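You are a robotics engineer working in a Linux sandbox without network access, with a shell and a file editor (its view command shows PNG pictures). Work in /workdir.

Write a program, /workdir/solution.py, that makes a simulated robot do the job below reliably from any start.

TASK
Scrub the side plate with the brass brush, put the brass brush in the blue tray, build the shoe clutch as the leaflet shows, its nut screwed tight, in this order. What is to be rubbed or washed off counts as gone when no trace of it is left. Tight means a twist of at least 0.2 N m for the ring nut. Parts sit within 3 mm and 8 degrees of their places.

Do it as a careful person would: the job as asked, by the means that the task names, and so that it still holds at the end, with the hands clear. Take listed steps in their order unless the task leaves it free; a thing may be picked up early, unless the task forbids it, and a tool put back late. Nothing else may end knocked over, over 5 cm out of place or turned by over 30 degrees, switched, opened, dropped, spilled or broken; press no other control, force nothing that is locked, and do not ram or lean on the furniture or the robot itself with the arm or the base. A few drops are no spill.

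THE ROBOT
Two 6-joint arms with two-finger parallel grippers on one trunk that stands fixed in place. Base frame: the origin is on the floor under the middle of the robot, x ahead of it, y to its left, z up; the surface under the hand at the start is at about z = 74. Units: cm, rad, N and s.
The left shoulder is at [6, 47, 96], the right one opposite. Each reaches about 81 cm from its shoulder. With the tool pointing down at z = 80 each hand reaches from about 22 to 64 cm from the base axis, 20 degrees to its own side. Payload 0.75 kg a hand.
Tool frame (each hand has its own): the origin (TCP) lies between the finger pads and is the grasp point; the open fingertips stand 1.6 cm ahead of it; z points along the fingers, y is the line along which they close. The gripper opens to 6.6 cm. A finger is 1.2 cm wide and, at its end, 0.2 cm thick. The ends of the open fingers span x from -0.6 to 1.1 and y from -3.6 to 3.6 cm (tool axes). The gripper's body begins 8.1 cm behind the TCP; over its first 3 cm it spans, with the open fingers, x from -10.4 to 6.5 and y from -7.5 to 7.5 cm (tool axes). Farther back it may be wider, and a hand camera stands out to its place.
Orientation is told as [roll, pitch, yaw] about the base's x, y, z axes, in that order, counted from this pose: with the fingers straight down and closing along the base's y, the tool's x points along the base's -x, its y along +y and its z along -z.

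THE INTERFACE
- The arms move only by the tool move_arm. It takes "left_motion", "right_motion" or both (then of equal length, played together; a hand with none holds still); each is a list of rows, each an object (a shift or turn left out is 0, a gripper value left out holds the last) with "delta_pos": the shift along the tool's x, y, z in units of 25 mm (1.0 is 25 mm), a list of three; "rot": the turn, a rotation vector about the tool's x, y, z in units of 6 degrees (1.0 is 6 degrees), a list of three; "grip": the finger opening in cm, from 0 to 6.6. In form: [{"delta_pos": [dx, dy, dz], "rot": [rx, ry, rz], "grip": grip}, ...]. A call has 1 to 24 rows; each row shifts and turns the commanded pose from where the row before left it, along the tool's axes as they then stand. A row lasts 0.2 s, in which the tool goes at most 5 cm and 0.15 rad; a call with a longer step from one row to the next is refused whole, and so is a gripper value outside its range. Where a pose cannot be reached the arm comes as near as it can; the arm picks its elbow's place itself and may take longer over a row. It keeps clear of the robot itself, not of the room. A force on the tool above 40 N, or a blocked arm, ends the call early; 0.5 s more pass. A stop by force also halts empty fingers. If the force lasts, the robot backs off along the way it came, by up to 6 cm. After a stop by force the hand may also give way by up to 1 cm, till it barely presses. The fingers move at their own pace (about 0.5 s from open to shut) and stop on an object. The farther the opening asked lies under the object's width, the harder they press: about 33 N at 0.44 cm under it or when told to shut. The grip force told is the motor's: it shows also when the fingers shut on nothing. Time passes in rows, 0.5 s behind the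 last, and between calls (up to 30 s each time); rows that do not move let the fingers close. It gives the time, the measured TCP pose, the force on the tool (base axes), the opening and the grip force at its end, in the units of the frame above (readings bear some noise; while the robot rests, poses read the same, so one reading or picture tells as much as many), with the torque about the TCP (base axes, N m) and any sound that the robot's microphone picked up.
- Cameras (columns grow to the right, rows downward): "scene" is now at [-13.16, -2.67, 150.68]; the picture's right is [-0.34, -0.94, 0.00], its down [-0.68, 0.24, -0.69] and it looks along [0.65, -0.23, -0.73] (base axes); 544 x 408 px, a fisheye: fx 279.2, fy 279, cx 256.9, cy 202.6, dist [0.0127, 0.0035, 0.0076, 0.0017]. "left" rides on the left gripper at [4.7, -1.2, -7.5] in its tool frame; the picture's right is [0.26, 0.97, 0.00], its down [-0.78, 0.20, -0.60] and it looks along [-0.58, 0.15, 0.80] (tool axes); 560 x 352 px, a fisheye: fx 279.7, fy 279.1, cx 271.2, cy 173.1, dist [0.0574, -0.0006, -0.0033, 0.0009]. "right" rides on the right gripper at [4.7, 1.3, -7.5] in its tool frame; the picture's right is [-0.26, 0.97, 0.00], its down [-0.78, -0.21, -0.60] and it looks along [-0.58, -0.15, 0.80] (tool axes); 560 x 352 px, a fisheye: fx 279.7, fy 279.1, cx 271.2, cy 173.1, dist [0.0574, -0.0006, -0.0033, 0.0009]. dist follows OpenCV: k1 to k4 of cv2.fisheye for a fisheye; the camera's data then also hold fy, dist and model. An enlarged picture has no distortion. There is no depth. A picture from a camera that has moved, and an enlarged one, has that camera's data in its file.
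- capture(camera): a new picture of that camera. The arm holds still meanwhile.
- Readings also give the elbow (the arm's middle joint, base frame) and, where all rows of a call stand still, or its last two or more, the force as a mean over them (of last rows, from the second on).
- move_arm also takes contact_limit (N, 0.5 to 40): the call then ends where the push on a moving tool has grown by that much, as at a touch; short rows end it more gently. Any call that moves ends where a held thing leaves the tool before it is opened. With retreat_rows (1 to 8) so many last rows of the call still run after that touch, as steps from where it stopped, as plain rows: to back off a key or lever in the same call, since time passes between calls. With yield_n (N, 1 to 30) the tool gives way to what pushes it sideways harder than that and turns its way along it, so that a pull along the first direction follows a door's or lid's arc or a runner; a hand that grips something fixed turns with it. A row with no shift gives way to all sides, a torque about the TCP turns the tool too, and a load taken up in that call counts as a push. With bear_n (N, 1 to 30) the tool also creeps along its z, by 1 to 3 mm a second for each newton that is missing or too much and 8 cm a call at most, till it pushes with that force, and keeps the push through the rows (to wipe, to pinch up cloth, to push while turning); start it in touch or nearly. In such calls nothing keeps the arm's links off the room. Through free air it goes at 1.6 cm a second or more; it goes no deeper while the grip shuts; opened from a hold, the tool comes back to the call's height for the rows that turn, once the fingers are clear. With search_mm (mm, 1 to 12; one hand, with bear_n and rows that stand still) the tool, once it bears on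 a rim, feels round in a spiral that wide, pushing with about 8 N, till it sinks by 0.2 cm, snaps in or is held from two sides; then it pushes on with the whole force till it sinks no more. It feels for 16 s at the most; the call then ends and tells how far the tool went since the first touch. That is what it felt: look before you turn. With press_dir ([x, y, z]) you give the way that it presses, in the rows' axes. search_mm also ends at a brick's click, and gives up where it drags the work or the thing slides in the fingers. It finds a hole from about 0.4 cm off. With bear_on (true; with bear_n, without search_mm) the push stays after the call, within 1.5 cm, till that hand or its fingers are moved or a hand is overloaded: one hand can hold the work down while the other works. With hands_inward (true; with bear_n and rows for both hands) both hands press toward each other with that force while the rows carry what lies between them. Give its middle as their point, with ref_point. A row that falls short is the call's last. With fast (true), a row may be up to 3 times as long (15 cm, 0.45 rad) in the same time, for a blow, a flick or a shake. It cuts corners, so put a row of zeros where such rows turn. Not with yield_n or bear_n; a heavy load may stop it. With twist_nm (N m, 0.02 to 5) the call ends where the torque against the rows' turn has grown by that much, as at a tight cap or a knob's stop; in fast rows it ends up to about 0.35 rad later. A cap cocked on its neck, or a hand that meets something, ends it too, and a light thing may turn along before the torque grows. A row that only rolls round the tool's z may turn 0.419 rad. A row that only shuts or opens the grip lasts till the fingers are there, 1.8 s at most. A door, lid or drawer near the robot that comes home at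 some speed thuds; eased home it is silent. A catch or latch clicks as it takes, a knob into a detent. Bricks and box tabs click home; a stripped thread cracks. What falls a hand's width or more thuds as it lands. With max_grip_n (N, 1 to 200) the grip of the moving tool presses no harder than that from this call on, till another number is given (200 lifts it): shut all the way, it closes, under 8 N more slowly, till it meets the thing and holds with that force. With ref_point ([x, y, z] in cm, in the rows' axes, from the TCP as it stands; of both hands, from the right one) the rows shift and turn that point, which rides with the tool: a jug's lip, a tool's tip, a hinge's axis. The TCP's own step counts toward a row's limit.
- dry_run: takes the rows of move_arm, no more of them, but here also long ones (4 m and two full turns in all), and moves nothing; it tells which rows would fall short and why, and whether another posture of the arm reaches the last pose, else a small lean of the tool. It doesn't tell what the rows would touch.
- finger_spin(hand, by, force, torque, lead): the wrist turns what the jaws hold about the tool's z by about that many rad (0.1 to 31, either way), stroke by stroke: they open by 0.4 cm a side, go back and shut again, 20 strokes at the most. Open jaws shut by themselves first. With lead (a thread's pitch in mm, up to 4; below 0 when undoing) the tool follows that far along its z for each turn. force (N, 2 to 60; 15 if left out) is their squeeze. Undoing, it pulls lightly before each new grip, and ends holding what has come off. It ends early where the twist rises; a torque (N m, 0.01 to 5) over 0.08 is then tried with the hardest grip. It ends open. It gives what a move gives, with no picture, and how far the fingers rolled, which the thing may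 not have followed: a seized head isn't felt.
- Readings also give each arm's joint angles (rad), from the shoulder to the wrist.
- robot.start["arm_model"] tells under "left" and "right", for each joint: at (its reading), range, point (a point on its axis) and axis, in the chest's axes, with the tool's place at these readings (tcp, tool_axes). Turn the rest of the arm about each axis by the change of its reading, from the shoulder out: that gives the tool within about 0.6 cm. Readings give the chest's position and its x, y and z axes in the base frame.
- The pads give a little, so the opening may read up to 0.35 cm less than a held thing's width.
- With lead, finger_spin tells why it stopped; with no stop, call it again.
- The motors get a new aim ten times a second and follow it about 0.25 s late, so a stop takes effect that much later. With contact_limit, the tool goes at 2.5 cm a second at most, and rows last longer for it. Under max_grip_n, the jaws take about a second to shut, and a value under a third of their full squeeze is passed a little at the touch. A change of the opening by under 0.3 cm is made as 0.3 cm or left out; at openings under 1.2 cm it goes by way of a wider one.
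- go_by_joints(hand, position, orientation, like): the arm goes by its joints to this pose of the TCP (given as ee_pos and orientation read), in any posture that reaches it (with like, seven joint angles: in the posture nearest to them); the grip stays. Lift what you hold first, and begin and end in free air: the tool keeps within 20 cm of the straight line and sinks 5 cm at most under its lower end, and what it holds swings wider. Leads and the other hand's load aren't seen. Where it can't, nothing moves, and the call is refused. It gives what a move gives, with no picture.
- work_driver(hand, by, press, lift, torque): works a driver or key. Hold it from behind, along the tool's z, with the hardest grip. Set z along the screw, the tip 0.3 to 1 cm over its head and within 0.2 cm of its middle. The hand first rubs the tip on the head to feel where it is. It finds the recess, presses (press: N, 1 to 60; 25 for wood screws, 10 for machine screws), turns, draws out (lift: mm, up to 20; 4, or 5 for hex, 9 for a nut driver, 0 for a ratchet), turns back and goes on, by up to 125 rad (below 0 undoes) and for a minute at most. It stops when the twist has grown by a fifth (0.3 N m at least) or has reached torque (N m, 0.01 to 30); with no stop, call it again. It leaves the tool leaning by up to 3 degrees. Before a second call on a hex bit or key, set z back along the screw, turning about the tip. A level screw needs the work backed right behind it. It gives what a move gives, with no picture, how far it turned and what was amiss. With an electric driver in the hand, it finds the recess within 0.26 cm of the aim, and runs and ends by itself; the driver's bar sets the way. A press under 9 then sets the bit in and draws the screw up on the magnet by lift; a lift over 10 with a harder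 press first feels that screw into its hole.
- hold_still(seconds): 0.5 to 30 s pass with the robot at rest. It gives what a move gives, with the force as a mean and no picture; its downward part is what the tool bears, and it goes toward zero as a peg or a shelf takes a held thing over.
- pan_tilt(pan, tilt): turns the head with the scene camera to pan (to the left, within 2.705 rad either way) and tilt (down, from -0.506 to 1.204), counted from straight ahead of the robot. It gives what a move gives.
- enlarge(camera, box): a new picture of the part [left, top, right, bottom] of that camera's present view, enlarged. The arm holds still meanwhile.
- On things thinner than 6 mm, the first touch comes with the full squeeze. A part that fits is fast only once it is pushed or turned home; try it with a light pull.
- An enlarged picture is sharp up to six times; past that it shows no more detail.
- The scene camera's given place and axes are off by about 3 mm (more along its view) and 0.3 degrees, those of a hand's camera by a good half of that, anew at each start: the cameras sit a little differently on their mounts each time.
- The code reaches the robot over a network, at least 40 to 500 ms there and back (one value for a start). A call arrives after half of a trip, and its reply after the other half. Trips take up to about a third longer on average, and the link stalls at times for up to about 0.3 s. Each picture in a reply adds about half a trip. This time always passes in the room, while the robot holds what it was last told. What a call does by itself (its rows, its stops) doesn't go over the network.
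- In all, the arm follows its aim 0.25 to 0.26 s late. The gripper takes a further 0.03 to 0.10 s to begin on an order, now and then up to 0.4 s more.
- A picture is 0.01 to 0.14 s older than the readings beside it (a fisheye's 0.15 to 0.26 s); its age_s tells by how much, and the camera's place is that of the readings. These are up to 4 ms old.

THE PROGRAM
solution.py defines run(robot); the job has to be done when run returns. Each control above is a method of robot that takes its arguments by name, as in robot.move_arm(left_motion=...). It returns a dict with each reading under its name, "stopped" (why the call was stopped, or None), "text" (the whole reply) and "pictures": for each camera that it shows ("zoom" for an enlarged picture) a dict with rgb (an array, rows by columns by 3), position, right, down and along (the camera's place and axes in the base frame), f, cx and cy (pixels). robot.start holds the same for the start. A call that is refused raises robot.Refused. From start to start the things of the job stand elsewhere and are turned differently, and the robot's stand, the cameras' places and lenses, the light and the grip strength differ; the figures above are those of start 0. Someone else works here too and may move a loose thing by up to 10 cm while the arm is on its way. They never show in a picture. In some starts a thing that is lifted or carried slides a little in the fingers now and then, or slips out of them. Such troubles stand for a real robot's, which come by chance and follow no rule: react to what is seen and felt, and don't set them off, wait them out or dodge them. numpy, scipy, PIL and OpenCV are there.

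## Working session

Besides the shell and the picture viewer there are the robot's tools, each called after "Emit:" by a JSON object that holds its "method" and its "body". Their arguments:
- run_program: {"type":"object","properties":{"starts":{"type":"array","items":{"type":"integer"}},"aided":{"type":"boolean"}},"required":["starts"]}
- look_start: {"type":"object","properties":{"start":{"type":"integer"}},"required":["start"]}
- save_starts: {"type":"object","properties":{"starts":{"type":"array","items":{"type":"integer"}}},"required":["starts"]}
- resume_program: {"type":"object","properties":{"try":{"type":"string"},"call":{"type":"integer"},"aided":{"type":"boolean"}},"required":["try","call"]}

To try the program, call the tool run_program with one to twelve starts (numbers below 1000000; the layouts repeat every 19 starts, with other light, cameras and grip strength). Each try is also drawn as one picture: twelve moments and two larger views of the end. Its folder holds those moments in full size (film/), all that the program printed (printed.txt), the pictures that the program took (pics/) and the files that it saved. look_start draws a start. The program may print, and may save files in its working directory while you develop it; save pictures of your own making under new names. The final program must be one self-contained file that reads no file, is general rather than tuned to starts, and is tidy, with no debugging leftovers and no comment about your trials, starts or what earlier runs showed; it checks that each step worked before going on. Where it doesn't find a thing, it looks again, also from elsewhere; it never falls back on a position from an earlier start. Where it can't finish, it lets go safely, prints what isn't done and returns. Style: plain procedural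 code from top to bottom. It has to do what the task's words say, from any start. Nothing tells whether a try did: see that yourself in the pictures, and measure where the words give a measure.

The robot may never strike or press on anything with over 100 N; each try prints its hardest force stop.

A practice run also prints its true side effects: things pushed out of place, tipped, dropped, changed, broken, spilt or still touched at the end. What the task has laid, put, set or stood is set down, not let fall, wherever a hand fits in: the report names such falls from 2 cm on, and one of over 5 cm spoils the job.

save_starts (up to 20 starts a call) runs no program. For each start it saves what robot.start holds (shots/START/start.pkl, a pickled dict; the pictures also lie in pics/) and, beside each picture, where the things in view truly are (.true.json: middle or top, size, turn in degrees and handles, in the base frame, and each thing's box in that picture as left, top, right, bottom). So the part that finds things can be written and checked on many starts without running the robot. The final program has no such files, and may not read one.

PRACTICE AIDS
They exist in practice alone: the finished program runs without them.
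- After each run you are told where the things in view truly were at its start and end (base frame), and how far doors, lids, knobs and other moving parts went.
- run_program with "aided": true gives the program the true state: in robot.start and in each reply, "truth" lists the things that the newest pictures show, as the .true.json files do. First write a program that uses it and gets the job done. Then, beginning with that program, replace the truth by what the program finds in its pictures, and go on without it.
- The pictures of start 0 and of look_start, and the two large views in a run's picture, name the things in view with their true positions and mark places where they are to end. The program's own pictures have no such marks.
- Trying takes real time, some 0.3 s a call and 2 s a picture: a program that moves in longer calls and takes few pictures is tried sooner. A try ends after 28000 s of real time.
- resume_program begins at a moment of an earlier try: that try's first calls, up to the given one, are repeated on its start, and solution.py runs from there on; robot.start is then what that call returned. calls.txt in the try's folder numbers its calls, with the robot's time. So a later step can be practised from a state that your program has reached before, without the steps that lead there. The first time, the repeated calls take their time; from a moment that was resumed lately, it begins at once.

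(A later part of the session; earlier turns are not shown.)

```bash
cd /workdir; cat src/e_survey.py
```

```text
# ---------------------------------------------------------------- surveying the bench
# A view is a camera that stands still: a function that enlarges a place, and the pictures taken so far.

SHOES = ("shoe 1", "shoe 2", "shoe 3")
LOOSE = {"brush": BRUSH, **dict.fromkeys(SHOES, SHOE), "plate": PLATE, "drum": DRUM, "nut": NUT}
UPRIGHT, OVERTURNED = np.eye(3), rot_x(np.pi)
WAYS_TO_LIE = {
    "shoe": [UPRIGHT, OVERTURNED, rot_x(np.pi / 2) @ rot_z(rad(52)), rot_x(-np.pi / 2) @ rot_z(rad(52))],
    "nut": [UPRIGHT, rot_x(np.pi / 2)],
    "drum": [UPRIGHT, OVERTURNED],
    "plate": [UPRIGHT],
    "brush": [UPRIGHT, rot_x(np.pi / 2), rot_x(-np.pi / 2), OVERTURNED],
}
PLATE_SEAT, DRUM_SEAT, THREAD_TOP = DISC_TOP + SHOE_HEIGHT, 3.4, 9.2
NUT_SEAT = DRUM_SEAT + DRUM_HEIGHT
head = {}
last_seen = {}


def pose_of(name):
    return world[name][1]


def middle_of(name):
    return apply(pose_of(name), world[name][0]["middle"])


def missing(names):
    return [name for name in names if name not in world and name not in built]


def things_near(point, radius, but=()):
    return [(thing, pose) for name, (thing, pose) in world.items()
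            if name not in but and norm(apply(pose, thing["middle"]) - point) < radius + thing["radius"]]


def gap_to(things, points):
    gaps = [clearance(thing, apply(inverse(pose), points)) for thing, pose in things]
    return np.min(gaps, 0) if gaps else np.full(points.shape[:-1], np.inf)


def posed_at(thing, point, axes):
    return frame(point - axes @ thing["middle"], axes)


def on_holder(z, degrees=0.0):
    return pose_of("holder") @ frame(z * UP, rot_z(rad(degrees)))


def seats_for(name):
    """Where a part may go now; nowhere before its turn."""
    if name in SHOES:
        taken = [yaw_of(seat) for _, seat in built.values()]
        return [on_holder(DISC_TOP, a) for a in (0, 120, 240) if all(abs(wrap(rad(a) - b)) > 1 for b in taken)]
    turn_and_height = {"plate": (3, PLATE_SEAT), "drum": (4, DRUM_SEAT), "nut": (5, THREAD_TOP)}.get(name)
    return [on_holder(turn_and_height[1])] if turn_and_height and turn_and_height[0] == len(built) else []


def assembly_shape():
    """The holder with the parts that are built onto it, as one shape."""
    edges, rings, rods = [HOLDER["edges"]], HOLDER["rings"][:2], list(HOLDER["rods"])
    for part, seat in built.values():
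        angle, z = np.degrees(yaw_of(seat)), seat[2, 3]
        edges.append(np.c_[apply(seat, part["edges"][:, :3]), part["edges"][:, 3:] @ seat[:3, :3].T])
        (rods if part["rods"] else rings).extend(tuple(np.add(ring, (0, 0, 0, 0, angle, angle, z, z))) for ring in part["rings"])
    return shape("holder", edges, HOLDER["middle"], HOLDER["radius"], rings, HOLDER["boxes"], rods)


def count_as_built(name, seat):
    world.pop(name, None)
    built[name] = (LOOSE[name], inverse(pose_of("holder")) @ seat)
    world["holder"] = (assembly_shape(), pose_of("holder"))


def count_as_loose(name):
    part, seat = built.pop(name)
    world.update({"holder": (assembly_shape(), pose_of("holder")), name: (part, pose_of("holder") @ seat)})


def brought_to_rest(thing, pose, direction, supports):
    """Slide a pose along a direction to where it touches the supports, if possible on all sides of its middle."""
    slides, skin = np.arange(-5, 5, 0.05), apply(pose, thing["skin"])
    gaps, gaps_below = (gap_to(supports, skin + slides[:, None, None] * direction - down * UP) for down in (0, 0.1))
    spread = (skin - apply(pose, thing["middle"])) @ np.array([polar(1, a) for a in range(0, 360, 30)]).T
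    borne = (gaps < 0.35) & (gaps_below < gaps - 0.05)
    topples = np.where(borne[..., None], spread, -9).max(1).min(1) < -0.5
    return shifted(pose, slides[np.argmin(np.abs(gaps.min(1)) + 0.45 * topples + 0.03 * np.abs(slides))] * direction)


def tints(picture):
    """How much redder and how much bluer than green each pixel is."""
    logs = np.log(cv2.GaussianBlur(picture["rgb"].astype(np.float32), (0, 0), 0.7) + 6)
    return logs[..., 0] - logs[..., 1], logs[..., 2] - logs[..., 1]


def colour_masks(picture):
    red, blue = tints(picture)
    wood = (np.abs(red - 0.18) < 0.12) & (np.abs(blue + 0.28) < 0.11)
    bright = picture["rgb"][..., 0] > 100
    if wood.sum() > 1000:
        red, blue = red - np.median(red[wood]) + 0.18, blue - np.median(blue[wood]) - 0.28
        bright = picture["rgb"][..., 0] > 0.8 * np.median(picture["rgb"][wood, 0])
    grey = (red > -0.07) & (red < 0.12) & (np.abs(blue - 0.07) < 0.115)
    return dict(wood=wood, green=(red < -0.08) & (blue < 0), red=(red > 0.5) & (blue > -0.25), grey=grey,
                blue=(red < -0.35) & (blue > 0.45), orange=(red > 0.45) & (blue < -0.25) & bright,
                plate=grey | ((red > -0.07) & (red < 0.25) & (np.abs(blue + 0.02) < 0.15)))


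def bench_mask(picture, back=19.5):
    """The pixels that show the board and the table around it, so far back, without the basket."""
    pixels = np.dstack(np.meshgrid(*map(np.arange, picture["rgb"].shape[1::-1])))
    x, y, _ = np.moveaxis(apply(inverse(pose_of("board")), on_plane(picture, pixels, BOARD_Z + 1)), -1, 0)
    return (x > -25) & (x < back) & (y > -48) & (y < 44) & ((y < 27.5) | (x < 0)) & (picture.get("mask", 0) == 0)


def patches(picture, mask, z, least):
    """The patches of a mask that cover at least so many cm2 at height z, largest first: (area, points, core)."""
    mask = cv2.morphologyEx(mask.astype(np.uint8), cv2.MORPH_OPEN, np.ones((3, 3)))
    (count, labels), depth, found = cv2.connectedComponents(mask), cv2.distanceTransform(mask, cv2.DIST_L2, 5), []
    for label in range(1, count):
        pixels = np.argwhere(labels == label)[:, ::-1]
        corners = on_plane(picture, pixels.mean(0) + [[0, 0], [1, 0], [0, 1]], z)
        area = len(pixels) * norm(np.cross(corners[1] - corners[0], corners[2] - corners[0]))
        if area >= least:
            points = on_plane(picture, pixels, z)
            found.append((area, points, points[depth[labels == label].argmax()]))
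    return sorted(found, key=lambda patch: -patch[0])


def main_patch(picture, mask, z, least):
    """The points of the largest patch and of those near it, or None."""
    found = [points for _, points, _ in patches(picture, mask, z, least)]
    return np.vstack([points for points in found if norm(points.mean(0) - found[0].mean(0)) < 14]) if found else None


def outline_of(points):
    """The middle of the least rectangle around points, and the direction of its long side."""
    (x, y), (length, width), degrees = cv2.minAreaRect(points[:, :2].astype(np.float32))
    return np.array([x, y, points[0, 2]]), rad(degrees + 90 * (width > length))


def paint_out(mask, picture, thing, pose):
    hull = cv2.convexHull(np.round(project(picture, apply(pose, thing["skin"]))).astype(np.int32))
    painted = cv2.fillConvexPoly(np.zeros(mask.shape, np.uint8), hull, 1)
    return mask & (cv2.dilate(painted, np.ones((5, 5))) == 0)


def is_plausible(picture, thing, pose):
    """Whether a fit lies on the bench, is no shoe that is known, and holds more in its outline than bare bench."""
    masks, middle = colour_masks(picture), apply(pose, thing["middle"])
    bare, outline = masks["wood"] | masks["green"], ~paint_out(np.ones_like(masks["wood"]), picture, thing, pose)
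    return bare[outline].mean() < 0.7 and gap_to(things_near(middle, 0) if thing is SHOE else [world["surroundings"]], middle) > 0.2


def head_view(robot):
    return (lambda point, radius: zoom(robot, "scene", head["lens"], point, radius)), []


def close_up(view, point, radius):
    """An enlarged picture of a place; an earlier one of this view serves if it shows it."""
    enlarge, pictures = view
    for picture in pictures:
        pixel, margin = project(picture, point), radius * picture["f"] / norm(point - picture["position"])
        if (pixel > margin).all() and (pixel < np.array(picture["rgb"].shape[1::-1]) - margin).all():
            return picture
    pictures.append(enlarge(point, radius))
    return pictures[-1]


def fit_standing(picture, thing, point, yaws, z):
    guesses = [frame([point[0], point[1], z], rot_z(yaw)) for yaw in yaws]
    pose, quality = fit(picture, thing, guesses, 2.5, (), (1, 1, 1, 0.01, 0.01, 0.15))
    middle = on_plane(picture, project(picture, apply(pose, thing["middle"])), z + thing["middle"][2])
    return posed_at(thing, middle, rot_z(yaw_of(pose))), quality


def lying_poses(thing, point):
    """Groups of poses in which a loose thing may lie at a point, the likeliest first."""
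    tips = [turn(polar(rad(24 if thing is not PLATE else 11), azimuth)) for azimuth in range(0, 360, 60)]
    ways = WAYS_TO_LIE[thing["name"]]
    for some_ways, some_tips in itertools.product((ways[:1], ways[1:]), ([UPRIGHT], tips)):
        yield [posed_at(thing, point, tip @ rot_z(rad(yaw)) @ way) for way in some_ways for tip in some_tips
               for yaw in range(0, 120 if thing is PLATE else 360, 360 if thing["period"] == 0 and abs(way[2, 2]) > 0.5 else 15)]


def brush_poses(picture, points):
    """Poses that put the ends of the brush on the ends of its patch."""
    centre, yaw = outline_of(points)
    reach = (points - centre) @ polar(1, np.degrees(yaw))
    ends = project(picture, [points[reach < reach.min() + 0.6].mean(0), points[reach > reach.max() - 0.6].mean(0)])
    poses = []
    for rise, (tail, tip) in itertools.product(np.arange(-3.2, 3.3, 0.8), (ends, ends[::-1])):
        tail, tip = on_plane(picture, tail, centre[2] - rise), on_plane(picture, tip, centre[2] + rise)
        axes = rot_z(np.arctan2(*(tip - tail)[1::-1])) @ rot_y(-np.arcsin(unit(tip - tail)[2]))
        misfit = abs(norm(tip - tail) - 16.6) + 0.1 * abs(rise)
        poses += [(misfit, frame((tail + tip) / 2 - 1.7 * (axes @ way)[:, 2], axes @ way)) for way in WAYS_TO_LIE["brush"]]
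    return [[pose for _, pose in sorted(poses, key=lambda found: found[0])[:40]]]


def fit_lying(picture, thing, groups, reach, keep):
    """Fit a loose thing from groups of guesses till one fits well, and let it rest on what is under it."""
    best, near = (None, 0.0), []
    for guesses in groups:
        if guesses and best[1] < 0.72:
            near = things_near(apply(guesses[0], thing["middle"]), thing["radius"] + 3, but=["surroundings", "board"])
            best = max(best, fit(picture, thing, guesses, reach, near, (1.0, 0.3), keep), key=lambda found: found[1])
    if best[0] is None:
        return best
    sight = unit(apply(best[0], thing["middle"]) - picture["position"])
    supports = [(dict(support, rings=[ring for ring in support["rings"] if ring[3] > 1]), pose) for support, pose in near]
    pose = brought_to_rest(thing, best[0], sight, supports + [world["board"]])
    return refine(picture, thing, pose, near, (4, 3, 2, 2), (0.15, 0.3))


def find_fixtures(view, overview):
    """Find the board, the holder and the tray."""
    masks = colour_masks(overview)
    if "board" not in world:
        grid = np.dstack(np.meshgrid(np.arange(10, 90, 0.5), np.arange(-50, 60, 0.5), [BOARD_Z], indexing="ij"))
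        wood = sample(masks["wood"] - np.float32(2) * masks["green"], project(overview, grid))
        cover = cv2.boxFilter(wood, -1, (104, 64), borderType=cv2.BORDER_CONSTANT)
        pose, quality = fit_standing(overview, BOARD, grid[cover > cover.max() - 0.003].mean(0), [0], BOARD_Z)
        if quality < 0.4:
            raise Failed("the board is not clear to see")
        world.update(board=(BOARD, pose), surroundings=(SURROUNDINGS, pose))
    for name, thing, colour in (("holder", assembly_shape(), "red"), ("tray", TRAY, "blue")):
        points = main_patch(overview, masks[colour] & bench_mask(overview), BOARD_Z + 1.3, 12)
        if points is None:
            raise Failed(f"the {name} is not in sight")
        point, yaw = outline_of(points)
        yaws = [yaw] if thing is TRAY else yaw + np.pi / 2 * np.arange(4)
        if name in world:
            yaws = [min(yaws, key=lambda a: abs(wrap(a - yaw_of(pose_of(name)))))]
        picture = close_up(view, point + 2 * UP, 11)
        pose, quality = fit_standing(picture, thing, point, yaws, BOARD_Z)
        if name in world:
            again = fit_standing(picture, thing, pose_of(name)[:3, 3], [yaw_of(pose_of(name))], BOARD_Z)
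            pose, quality = max(again, (pose, quality), key=lambda found: found[1])
        if quality < 0.3:
            raise Failed(f"the {name} is not clear to see")
        world[name] = (thing, pose)


def spun(thing, pose):
    """A pose; for the plate, whose turn only its small holes show, all its turns."""
    return [pose @ frame(axes=rot_z(rad(yaw))) for yaw in (range(-60, 60, 15) if thing is PLATE else [0])]


def find_on_holder(view, name):
    """Look for a part in its seat, where it counts as built, or stuck on its way there."""
    thing, picture = LOOSE[name], close_up(view, middle_of("holder"), 9)
    rises = np.arange(-1.2 if thing is NUT else 0, 1.3 if thing is NUT else 5, 0.05)
    for seat in seats_for(name):
        guesses = [raised_by(pose, rise) for rise in rises[::6] for pose in spun(thing, seat)]
        pose, quality = fit(picture, thing, guesses, 0.3, [world["holder"]], (0.3, 0.05), 5)
        track = project(picture, apply(seat, thing["middle"]) + rises[:, None] * UP)
        off = norm(track - project(picture, apply(pose, thing["middle"])), axis=1) * norm(seat[:3, 3] - picture["position"]) / picture["f"]
        rise = rises[off.argmin()]
        if quality > 0.55 and off.min() < 0.25:
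            if rise < (0.45 if thing is NUT else 0.25) and norm(turn_vector(inverse(seat) @ pose)) < rad(8):
                count_as_built(name, raised_by(seat, min(rise, 0)))
            else:
                world[name] = (thing, posed_at(thing, apply(seat, thing["middle"]) + rise * UP, pose[:3, :3]))
            return


def find_again(view, name):
    """Look for a thing where it was last known to be."""
    thing, pose = LOOSE[name], last_seen[name]
    if norm((pose - pose_of("holder"))[:2, 3]) < 6:
        find_on_holder(view, name)
    if missing([name]):
        pose, quality = fit_lying(close_up(view, apply(pose, thing["middle"]), thing["radius"] + 2), thing, [spun(thing, pose)], 1.0, 3)
        if quality > 0.62:
            world[name] = (thing, pose)


def find_at(view, names, seeds):
    """Look for things of one shape at these points."""
    thing, fits = LOOSE[names[0]], []
    for seed in seeds:
        if sum(quality > 0.72 for _, quality in fits) < len(names):
            picture = close_up(view, seed, thing["radius"] + 2)
            pose, quality = fit_lying(picture, thing, lying_poses(thing, seed), 2.0, 5)
            if quality > 0.55 and is_plausible(picture, thing, pose):
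                same = [k for k, (found, _) in enumerate(fits) if norm(apply(pose - found, thing["middle"])) < 1.5]
                fits.append(max([(pose, quality)] + [fits.pop(k) for k in same[::-1]], key=lambda found: found[1]))
    for name, (pose, _) in zip(names, sorted(fits, key=lambda found: -found[1])):
        world[name] = (thing, pose)


def find_by_patches(view, overview, mask, names, area):
    """Look for things of one shape, each covering about that area, in the patches of a mask."""
    for thing, pose in things_near(O, np.inf, but=["board", "surroundings", "tray"]):
        mask = paint_out(mask, overview, thing, pose)
    found, seeds = patches(overview, mask, BOARD_Z + LOOSE[names[0]]["middle"][2] - 0.2, 0.3 * area), []
    for size, points, core in sorted(found, key=lambda patch: abs(np.log(patch[0] / area)))[:6]:
        count, criteria = int(np.clip(round(size / area), 1, 5)), (cv2.TERM_CRITERIA_MAX_ITER, 10, 0)
        centres = cv2.kmeans(points.astype(np.float32), count, None, criteria, 2, cv2.KMEANS_PP_CENTERS)[2].astype(float)
        seeds += list(centres) + [core] * bool(norm(centres - core, axis=1).min() > 1.5)
    find_at(view, names, seeds)


def find_loose(view, overview):
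    """Look for all the things that are missing."""
    for name in missing(last_seen):
        find_again(view, name)
    if missing(["plate"]):
        stand = apply(pose_of("board"), PLATE_STAND)
        pose, quality = fit_standing(close_up(view, stand, 7), PLATE, stand, rad(np.arange(0, 120, 15)), stand[2])
        if quality > 0.45 and norm(pose[:3, 3] - stand) < 0.8:
            world["plate"] = (PLATE, pose)
    masks = colour_masks(overview)
    points = main_patch(overview, masks["orange"] & bench_mask(overview), BOARD_Z + 1.6, 2)
    if missing(["brush"]) and points is not None:
        pose, quality = fit_lying(close_up(view, outline_of(points)[0], 11), BRUSH, brush_poses(overview, points), 0.6, 16)
        if quality > 0.4:
            world["brush"] = (BRUSH, pose)
    kinds = ((["drum"], "grey", 105), (["plate"], "plate", 60), (SHOES, "grey", 16), (["nut"], "grey", 7))
    for back, (names, colour, area) in itertools.product((16, 20), kinds):
        if missing(names):
            find_by_patches(view, overview, masks[colour] & bench_mask(overview, back), missing(names), area)


def survey(robot):
    """See from the head where everything is that is not held or built in. The arms must be parked."""
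    for name in LOOSE:
        if name in world and not hand_with(name):
            last_seen[name] = world.pop(name)[1]
    view = head_view(robot)
    overview = view[0](np.array([44.0, 0.0, BOARD_Z]), 42)
    find_fixtures(view, overview)
    find_loose(view, overview)
```

```bash
cd /workdir; cat src/f_plan.py
```

```text
# ---------------------------------------------------------------- choosing grasps and ways
# A grasp is the tool's pose in the thing's frame, the width between the pads, and a cost.

TIP = np.array([0.28, 0.0, 1.66])  # the middle between the fingertips, in the tool's frame
STAND_OFF = 4.5
BRISTLES = np.array([6.35, 0.0, 0.0])
chance = np.random.default_rng(0)


def finger_points(opening):
    """Points on the two fingers, in the tool's frame."""
    points = []
    for back in (0, 0.5, 1.1, 1.8, 2.5, 3.1, 3.7, 4.3, 4.9, 5.7, 6.6):
        xs = np.linspace(-0.205 - 0.36 * back, 0.757 + 0.21 * back, 3 + int(0.7 * back))
        points += [(x, opening / 2 + min(0.29 + 0.42 * back, 2.8), TIP[2] - back) for x in xs]
        points += [(x, opening / 2 + 0.02 + 0.096 * back, TIP[2] - back) for x in xs[[0, -1]]]
    return np.array([points, np.array(points) * [1, -1, 1]])


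def body_points():
    """Points on the gripper's body, its camera and its camera bracket."""
    boxes = [((-3, 3, 4), (-7.5, 7.5, 8), (-11, -8.1, 2)), ((-10.4, -4.8, 4), (-2.6, 2.6, 3), (-13, -8.1, 2)),
             ((4.3, 6.5, 2), (-2.6, 2.6, 3), (-11, -8.1, 2)), ((3.6, 5.6, 2), (-2.4, 2.4, 3), (-6.9, -6.9, 1)),
             ((-3.2, 2.6, 3), (-6.3, 6.3, 6), (-6.3, -6.3, 1)), ((-3.5, 3.5, 2), (-4, 4, 2), (-20, -14, 3))]
    return np.vstack([list(itertools.product(*(np.linspace(*span) for span in box))) for box in boxes])


BODY = body_points()
PAD_CORNERS = [(-1.5, 0, -2), (-0.205, 0, 1.66), (0.757, 0, 1.66), (1.51, 0, -2)]
PAD = np.vstack([line(a, b, 0.05)[:, :3] for a, b in zip(PAD_CORNERS, PAD_CORNERS[1:])])


def placed(poses, points):
    """The same points in each of a stack of poses."""
    return np.einsum("nij,kj->nki", poses[:, :3, :3], points) + poses[:, None, :3, 3]


def hand_gaps(tools, opening, things):
    """For each tool pose, the least gap between the things and the fingers, and the body."""
    fingers = gap_to(things, placed(tools, finger_points(opening).reshape(-1, 3))).min(1)
    return fingers, gap_to(things, placed(tools, BODY)).min(1)


def pinches(point, closing, width, pitches, cost=0.0):
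    """Grasps from above with the pads on either side of a point, swung about the closing line by the pitches."""
    for pitch, flip in itertools.product(rad(pitches), (1, -1)):
        z = turn(pitch * closing) @ -UP
        axes = np.c_[np.cross(flip * closing, z), flip * closing, z]
        tip = point + 0.6 * np.sin(pitch) * np.cross(UP, closing)
        yield frame(tip - axes @ TIP, axes), width, cost + 0.25 * np.sin(pitch) ** 2 + 0.1 * (axes[2, 0] > 0.1)


def wall_pinches(angle, inner, outer, top, depth, lean, pitches, cost=0.0):
    """Grasps across a curved wall, so deep below its top, with the hand leaning outward to clear the shaft.

    The inner pad bears on the wall with both its edges, so the wall centres itself on that chord."""
    outward, ahead = polar(1, angle), polar(1, angle + 90)
    for pose, _, total in pinches(O, outward, 0, pitches, cost):
        pad = apply(pose, PAD)
        rise = top - depth - pad[:, 2].min()
        span = pad[pad[:, 2] + rise < top] @ ahead
        chord = np.sqrt(inner ** 2 - np.ptp(span) ** 2 / 4)
        pose = shifted(pose, (chord + outer) / 2 * outward - (span.min() + span.max()) / 2 * ahead + rise * UP)
        yield turned_about(pose, polar(chord, angle, top), rad(lean) * ahead), round(outer - chord, 1), total


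def when_turned(way, grasps):
    """Grasps that are told for a thing turned that way, in the thing's own frame."""
    return [(frame(axes=way.T) @ pose, width, cost) for pose, width, cost in grasps]


def grasp_table(groups, dip=0.0):
    """With a dip, the fingertips go so much farther down before they shut, to bear on what the thing lies on."""
    poses, widths, costs = zip(*itertools.chain(*groups))
    return dict(pose=np.array(poses), width=np.array(widths), cost=np.array(costs), dip=np.full(len(costs), dip))


def some(grasps, which):
    return {key: values[which] for key, values in grasps.items()}


def both_ways(*pitches):
    return sorted({sign * pitch for pitch in pitches for sign in (1, -1)})


def plate_grasps(lean):
    """The thin plate stays between the pads only if they are upright and not swung far. They go beside a pin."""
    return grasp_table(wall_pinches(a, 1.87, 4.8, 0.2, 0.62, lean, both_ways(pitch), abs(pitch - 28) / 14)
                       for a in range(0, 360, 4) if a % 120 > 92 for pitch in (24, 28, 32, 37, 42))


PLATE_LEAN, PLATE_TIP = 2, 10  # the plate is tipped to go on, so that the inner finger clears the shaft
ELBOW_BEND = {"drum": 0.35, "plate": -0.1}
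SWINGS = both_ways(0, 12, 24, 33, 40, 47, 54)
ALL_ROUND = SWINGS + both_ways(60, 120, 130, 140, 150, 165, 180)
ACROSS = polar(1, 90)
GRASPS = {
    "shoe": grasp_table(wall_pinches(a, 2.443, 4.895, SHOE_HEIGHT, 0.75, 5, SWINGS, abs(a - 38) / 150) for a in range(20, 66, 9)),
    "plate": dict(plate_grasps(PLATE_LEAN), pose_at_goal=plate_grasps(PLATE_LEAN + PLATE_TIP)["pose"]),
    "drum": grasp_table(pinches(3.45 * UP, polar(1, a), 4.0, SWINGS + both_ways(60)) for a in range(0, 180, 10)),
    "nut": grasp_table(pinches(0.62 * UP, polar(1, a), 2.81, ALL_ROUND) for a in range(0, 180, 10)),
    "brush": grasp_table([pinches([-5.5, 0, 2.0], ACROSS, 1.6, SWINGS, 0.1), pinches([-2, 0, 2.0], ACROSS, 1.6, SWINGS),
                          pinches(BRISTLES + 1.15 * UP, ACROSS, 1.3, SWINGS, 0.25)]),
}
SCRUBBING_GRASP = some(grasp_table([pinches(BRISTLES + 1.15 * UP, ACROSS, 1.3, [-5])]), [0])
FLAT_PLATE_GRASPS = grasp_table([wall_pinches(a, 1.87, 4.8, 0.2, 0.02, 0, SWINGS) for a in range(0, 360, 20)], 0.6)
GRASPS_WHEN_FALLEN = {
    "brush": grasp_table(when_turned(way, pinches(way @ [x, 0, 2.2] - 0.25 * UP, ACROSS, 1.7, SWINGS))
                         for way in WAYS_TO_LIE["brush"][1:] for x in (-5.5, -2)),
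    "shoe": grasp_table([when_turned(OVERTURNED, wall_pinches(-a, 2.443, 4.895, 0, 0.7, 0, SWINGS)) for a in (15, 38, 65)]
                        + [when_turned(way, pinches(way @ polar(3.6, a, 0.75), ACROSS, 1.5, SWINGS))
                           for way in WAYS_TO_LIE["shoe"][2:] for a in (0, 12, 65, 78)]),
}


def opening_for(width):
    return min(OPEN, width + 1.5)


def reach_ease(hand, name, tools, rise):
    """1 where the arm has room to spare at these poses, above and behind them; below 0 where it has none."""
    rooms = [joint_room(hand, poses, ELBOW_BEND.get(name, 0))
             for poses in (tools, raised_by(tools, rise), backed_off(tools, STAND_OFF))]
    return np.where(tools[..., 2, 2] < -0.45, np.minimum(np.min(rooms, 0) / 0.25, 1), -9)


def grasp_ease(hand, name, poses, grasps, rise=2.0, play=None):
    """As reach_ease, for grasps of a thing at these poses, counting also the room around the hand.

    A pose of the tool that has been tried in vain counts for less."""
    tools = poses @ grasps["pose"]
    ease = reach_ease(hand, name, tools, rise)
    for width in np.unique(grasps["width"]):
        which = np.flatnonzero((ease > -0.3) & (grasps["width"] == width))
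        if len(which):
            things = things_near(tools[which, :3, 3].mean(0), 20 + np.ptp(tools[which, :3, 3], axis=0).max(), but=[name])
            opening = opening_for(width) if play is None else width + play
            fingers, body = hand_gaps(tools[which], opening, things)
            behind = hand_gaps(backed_off(tools[which], 2.0), opening, things)[0]
            ease[which] = np.min([ease[which], (np.minimum(fingers, behind) - 0.03) / 0.22, (body - 0.3) / 1.2], 0)
    for tried in arms[hand]["tried"]:
        change = inverse(tried) @ tools
        ease[(ease > 0) & (norm(change[:, :3, 3], axis=1) < 2.5) & (np.trace(change, axis1=1, axis2=2) > 3.85)] *= 0.65
    return ease


def goal_options(name, goals, grasps, rise, hands):
    """For each hand, the ease of each grasp at the goal that suits it best, and that goal's number."""
    options, grasps = {}, dict(grasps, pose=grasps.get("pose_at_goal", grasps["pose"]))
    for hand in hands:
        eases = np.array([reach_ease(hand, name, goal @ grasps["pose"], rise) for goal in goals])
        for k in range(len(goals)):
            worthwhile = (eases[k] > -0.3) & (eases[k] >= np.sort(eases, 0)[-min(3, len(goals))])
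            eases[k, ~worthwhile] = -9
            eases[k, worthwhile] = grasp_ease(hand, name, goals[k], some(grasps, worthwhile), rise, 0.15)
        options[hand] = (eases.max(0), eases.argmax(0))
    return options


def free_spots(name):
    """Upright poses of a thing on the board or on the table to its left, well clear of the other things.

    The plate can be taken well only from its posts."""
    thing = world[name][0]
    if thing is PLATE:
        return np.array([pose_of("board") @ frame(PLATE_STAND, rot_z(rad(yaw))) for yaw in range(0, 360, 15)])
    lying = rot_y(rad(-5.5)) if thing is BRUSH else UPRIGHT
    lift = -apply(frame(axes=lying), thing["skin"] - thing["middle"])[:, 2].min()
    others = things_near(O, np.inf, but=[name, "board"]) + [(dict(BOARD, boxes=BOARD["boxes"][2:]), pose_of("board"))]
    found = []
    for low, high, z in (((-15, -25), (15, 25), 0.0), ((-21, 27.5), (1, 41), TABLE_Z - BOARD_Z)):
        spots = np.array([posed_at(thing, np.array([x, y, z + lift]), rot_z(rad(yaw)) @ lying)
                          for x in np.arange(low[0] + 2, high[0], 2.5) for y in np.arange(low[1] + 3, high[1], 2.5)
                          for yaw in range(0, 360, 90 if thing["period"] == 0 else 15)])
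        points = placed(spots, thing["skin"][::1 + len(thing["skin"]) // 40])
        inside = ((points[..., :2] > low) & (points[..., :2] < high)).all((1, 2))
        points[..., 2] = 1.2
        found += list(pose_of("board") @ spots[inside][gap_to(others, apply(pose_of("board"), points[inside])).min(1) > 1.8])
    return np.array(found)


def plan_move(name, goals, final_grasps, rise, hands=HANDS, detours=2):
    """The next move that brings a thing to one of the goals, by way of free spots if need be.

    Gives (merit, hand, grasp, pose to bring it to, whether that is a goal)."""
    finals = goal_options(name, goals, final_grasps, rise, hands)
    plans = [(-9, None, None, None, False)]
    for hand, (ease, goal) in finals.items():
        usable = np.flatnonzero(ease > -0.3)
        grasps = some(final_grasps, usable)
        both = np.minimum(ease[usable], grasp_ease(hand, name, pose_of(name), grasps))
        merits = np.where(both > 0, both + 0.45, 3 * both) - grasps["cost"]
        plans += [(merits[k], hand, some(grasps, k), goals[goal[usable[k]]], True) for k in np.argsort(-merits)[:1]]
    if max(plan[0] for plan in plans) < (0.0 if name == "plate" else 0.95):
        plans += plans_by_spot(name, finals, final_grasps, detours)
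    return max(plans, key=lambda plan: plan[0])


def plans_by_spot(name, finals, final_grasps, detours):
    """Moves that set a thing down where one of the final grasps can take it."""
    spots, grasps = free_spots(name), FLAT_PLATE_GRASPS if name == "plate" else GRASPS[world[name][0]["name"]]

    def best_few(hand, table, ease):
        return [(hand, table, k, ease[k]) for k in np.argsort(table["cost"] - ease)[:24] if ease[k] > -0.2]

    def best_at_spots(options):
        merits = np.array([np.minimum(ease, reach_ease(hand, name, spots @ table["pose"][k], 2.0)) - table["cost"][k]
                           for hand, table, k, ease in options])
        return merits.max(0), [options[k] for k in merits.argmax(0)]

    def merit_at(spot, hand, table, k, ease):
        return min(ease, grasp_ease(hand, name, spot, some(table, [k]))[0]) - table["cost"][k]

    firsts = [o for hand in HANDS for o in best_few(hand, grasps, grasp_ease(hand, name, pose_of(name), grasps))]
    seconds = [o for hand, (ease, _) in finals.items() for o in best_few(hand, final_grasps, ease)]
    if not (firsts and seconds and len(spots)):
        return []
    (first_merit, first), (second_merit, second) = best_at_spots(firsts), best_at_spots(seconds)
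    way = 0.002 * norm(spots[:, :3, 3] - pose_of(name)[:3, 3], axis=1)
    plans = []
    for s in np.argsort(way - np.minimum(first_merit, second_merit) - 0.2 * (first_merit + second_merit))[:60]:
        merits, (hand, table, k, _) = (merit_at(spots[s], *first[s]), merit_at(spots[s], *second[s])), first[s]
        plans.append((0.8 * min(merits) + 0.2 * max(merits) - way[s], hand, some(table, k), spots[s], False))
    if detours > 1 and max(plan[0] for plan in plans) < 0.3:
        good = [s for s in np.argsort(-second_merit)[:300:10] if merit_at(spots[s], *second[s]) > 0.4]
        if good:
            merit, hand, grasp, spot, _ = plan_move(name, spots[good], grasps, 2.0, HANDS, 1)
            plans.append((min(merit, 1) - 0.4, hand, grasp, spot, False))
    return plans


def plan_hand_over(name, goals, final_grasps, rise, hands):
    """How one hand can take a thing that has fallen over and hold it out for the other to take the right way.

    Gives (merit, (giver, its grasp, the pose to hold the thing in, the taker's grasp), the goal for that or None)."""
    thing, plans = world[name][0], [(-9, None, None)]
    fallen, plain = GRASPS_WHEN_FALLEN[thing["name"]], GRASPS[thing["name"]]
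    points = apply(pose_of("board"), chance.uniform([-14, -14, 9], [-3, 14, 18], (4000, 3)))
    poses = np.array([posed_at(thing, *pair) for pair in zip(points, Rotation.from_quat(chance.normal(size=(4000, 4))).as_matrix())])
    things, finals = things_near(O, np.inf, but=[name]), goal_options(name, goals, final_grasps, rise, hands)

    def holding_ease(hand, grasp):
        tools = poses @ grasp["pose"]
        room = np.minimum(joint_room(hand, tools), joint_room(hand, backed_off(tools, 6)))
        own_side = 0.25 - np.sign(SHOULDERS[hand][1]) * tools[:, 1, 2]
        return np.min([room / 0.3, own_side / 0.6, (0.4 - tools[:, 2, 2]) / 0.6, np.ones(len(tools))], 0)

    def best_few(table, merits, aims):
        return [(merits[k], some(table, k), aims[k]) for k in np.argsort(-merits)[:16] if merits[k] > -0.3]

    for giver, taker in (HANDS, HANDS[::-1]):
        takes = best_few(plain, 0.6 - plain["cost"], [None] * len(plain["cost"]))
        if taker in finals:
            takes += best_few(final_grasps, finals[taker][0] + 0.2 - final_grasps["cost"], np.array(goals)[finals[taker][1]])
        eases = [holding_ease(taker, take) for _, take, _ in takes]
        for first, give, _ in best_few(fallen, grasp_ease(giver, name, pose_of(name), fallen) - fallen["cost"], fallen["cost"]):
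            giving = holding_ease(giver, give) - 0.02 * (points[:, 2] - BOARD_Z)
            for (second, take, goal), ease in zip(takes, eases):
                tools = np.array([backed_off(take["pose"], distance) for distance in (0, 2, 5)])
                fingers, body = hand_gaps(tools, opening_for(take["width"]), [(hand_shape(give["width"] + 1), give["pose"])])
                apart = min(fingers.min() / 0.5, (body.min() - 0.8) / 1.5, 1)
                for s in np.argsort(-np.minimum(giving, ease))[:4 * int(apart > 0)]:
                    clear = min(gaps.min() for gaps in hand_gaps(poses[s] @ np.array([give["pose"], *tools]), 4, things)) / 3
                    merits = (first, second, apart, giving[s], ease[s], min(clear, 1))
                    plans.append((0.7 * min(merits) + 0.3 * np.mean(merits), (giver, give, poses[s], take), goal))
    return max(plans, key=lambda plan: plan[0])


def raised(hand, pose, z):
    """The pose lifted to height z, and drawn toward the shoulder as far as the arm needs."""
    if z <= pose[2, 3]:
        return pose
    pose = raised_by(pose, z - pose[2, 3])
    for _ in range(20):
        if joints_for(hand, as_read(hand, pose))[2] < 0.75:
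            pose = shifted(pose, polar(-0.5, np.degrees(bearing(hand, pose[:3, 3]))))
    return pose


def hand_points(hand, opening=None):
    """Points on the hand and on its load, in the tool's frame."""
    arm = arms[hand]
    load = [apply(arm["in_hand"], world[arm["holds"]][0]["skin"])] if arm["holds"] else []
    return np.vstack([BODY, *finger_points(opening or arm["width"]), *load])


def travel(robot, hand, goal, opening=None):
    """Go to a true pose by the lowest way that keeps the hand and its load clear of everything."""
    start, points = tool_pose(hand), hand_points(hand, opening)
    things, best = things_near(O, np.inf, but=[arms[hand]["holds"]]) + [hand_as_thing(other(hand))], (-np.inf, None)
    for back, z in itertools.product((0, 9), (0, 83, 87, 91, 95, 100)):
        ends = [backed_off(end, back) if joint_room(hand, backed_off(end, back)) > 0 else end for end in (start, goal)]
        corners = [start, *(raised(hand, end, z) for end in ends), goal]
        path = [pose for a, b in zip(corners, corners[1:]) if not np.allclose(a, b) for pose in by_joints(hand, a, b)] or [goal]
        poses = np.array([start] + [between(a, b, share) for a, b in zip([start] + path, path) for share in (0.33, 0.67, 1)])
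        gaps = gap_to(things, placed(poses, points)).min(1)
        wanted = np.minimum(*(gaps[end] + 0.25 * norm(poses[:, :3, 3] - poses[end, :3, 3], axis=1) for end in (0, -1)))
        spare = (gaps - np.minimum(wanted, 2.5)).min()
        best = max(best, (spare - 0.005 * z - 0.02 * back, path), key=lambda way: way[0])
        if spare > -0.3:
            break
    move(robot, hand, best[1], opening)


def is_parked(hand):
    return norm(tool_pose(hand)[:3, 3] - park_pose(hand)[:3, 3]) < 4


def park(robot, hand):
    if not is_parked(hand):
        travel(robot, hand, park_pose(hand))
```

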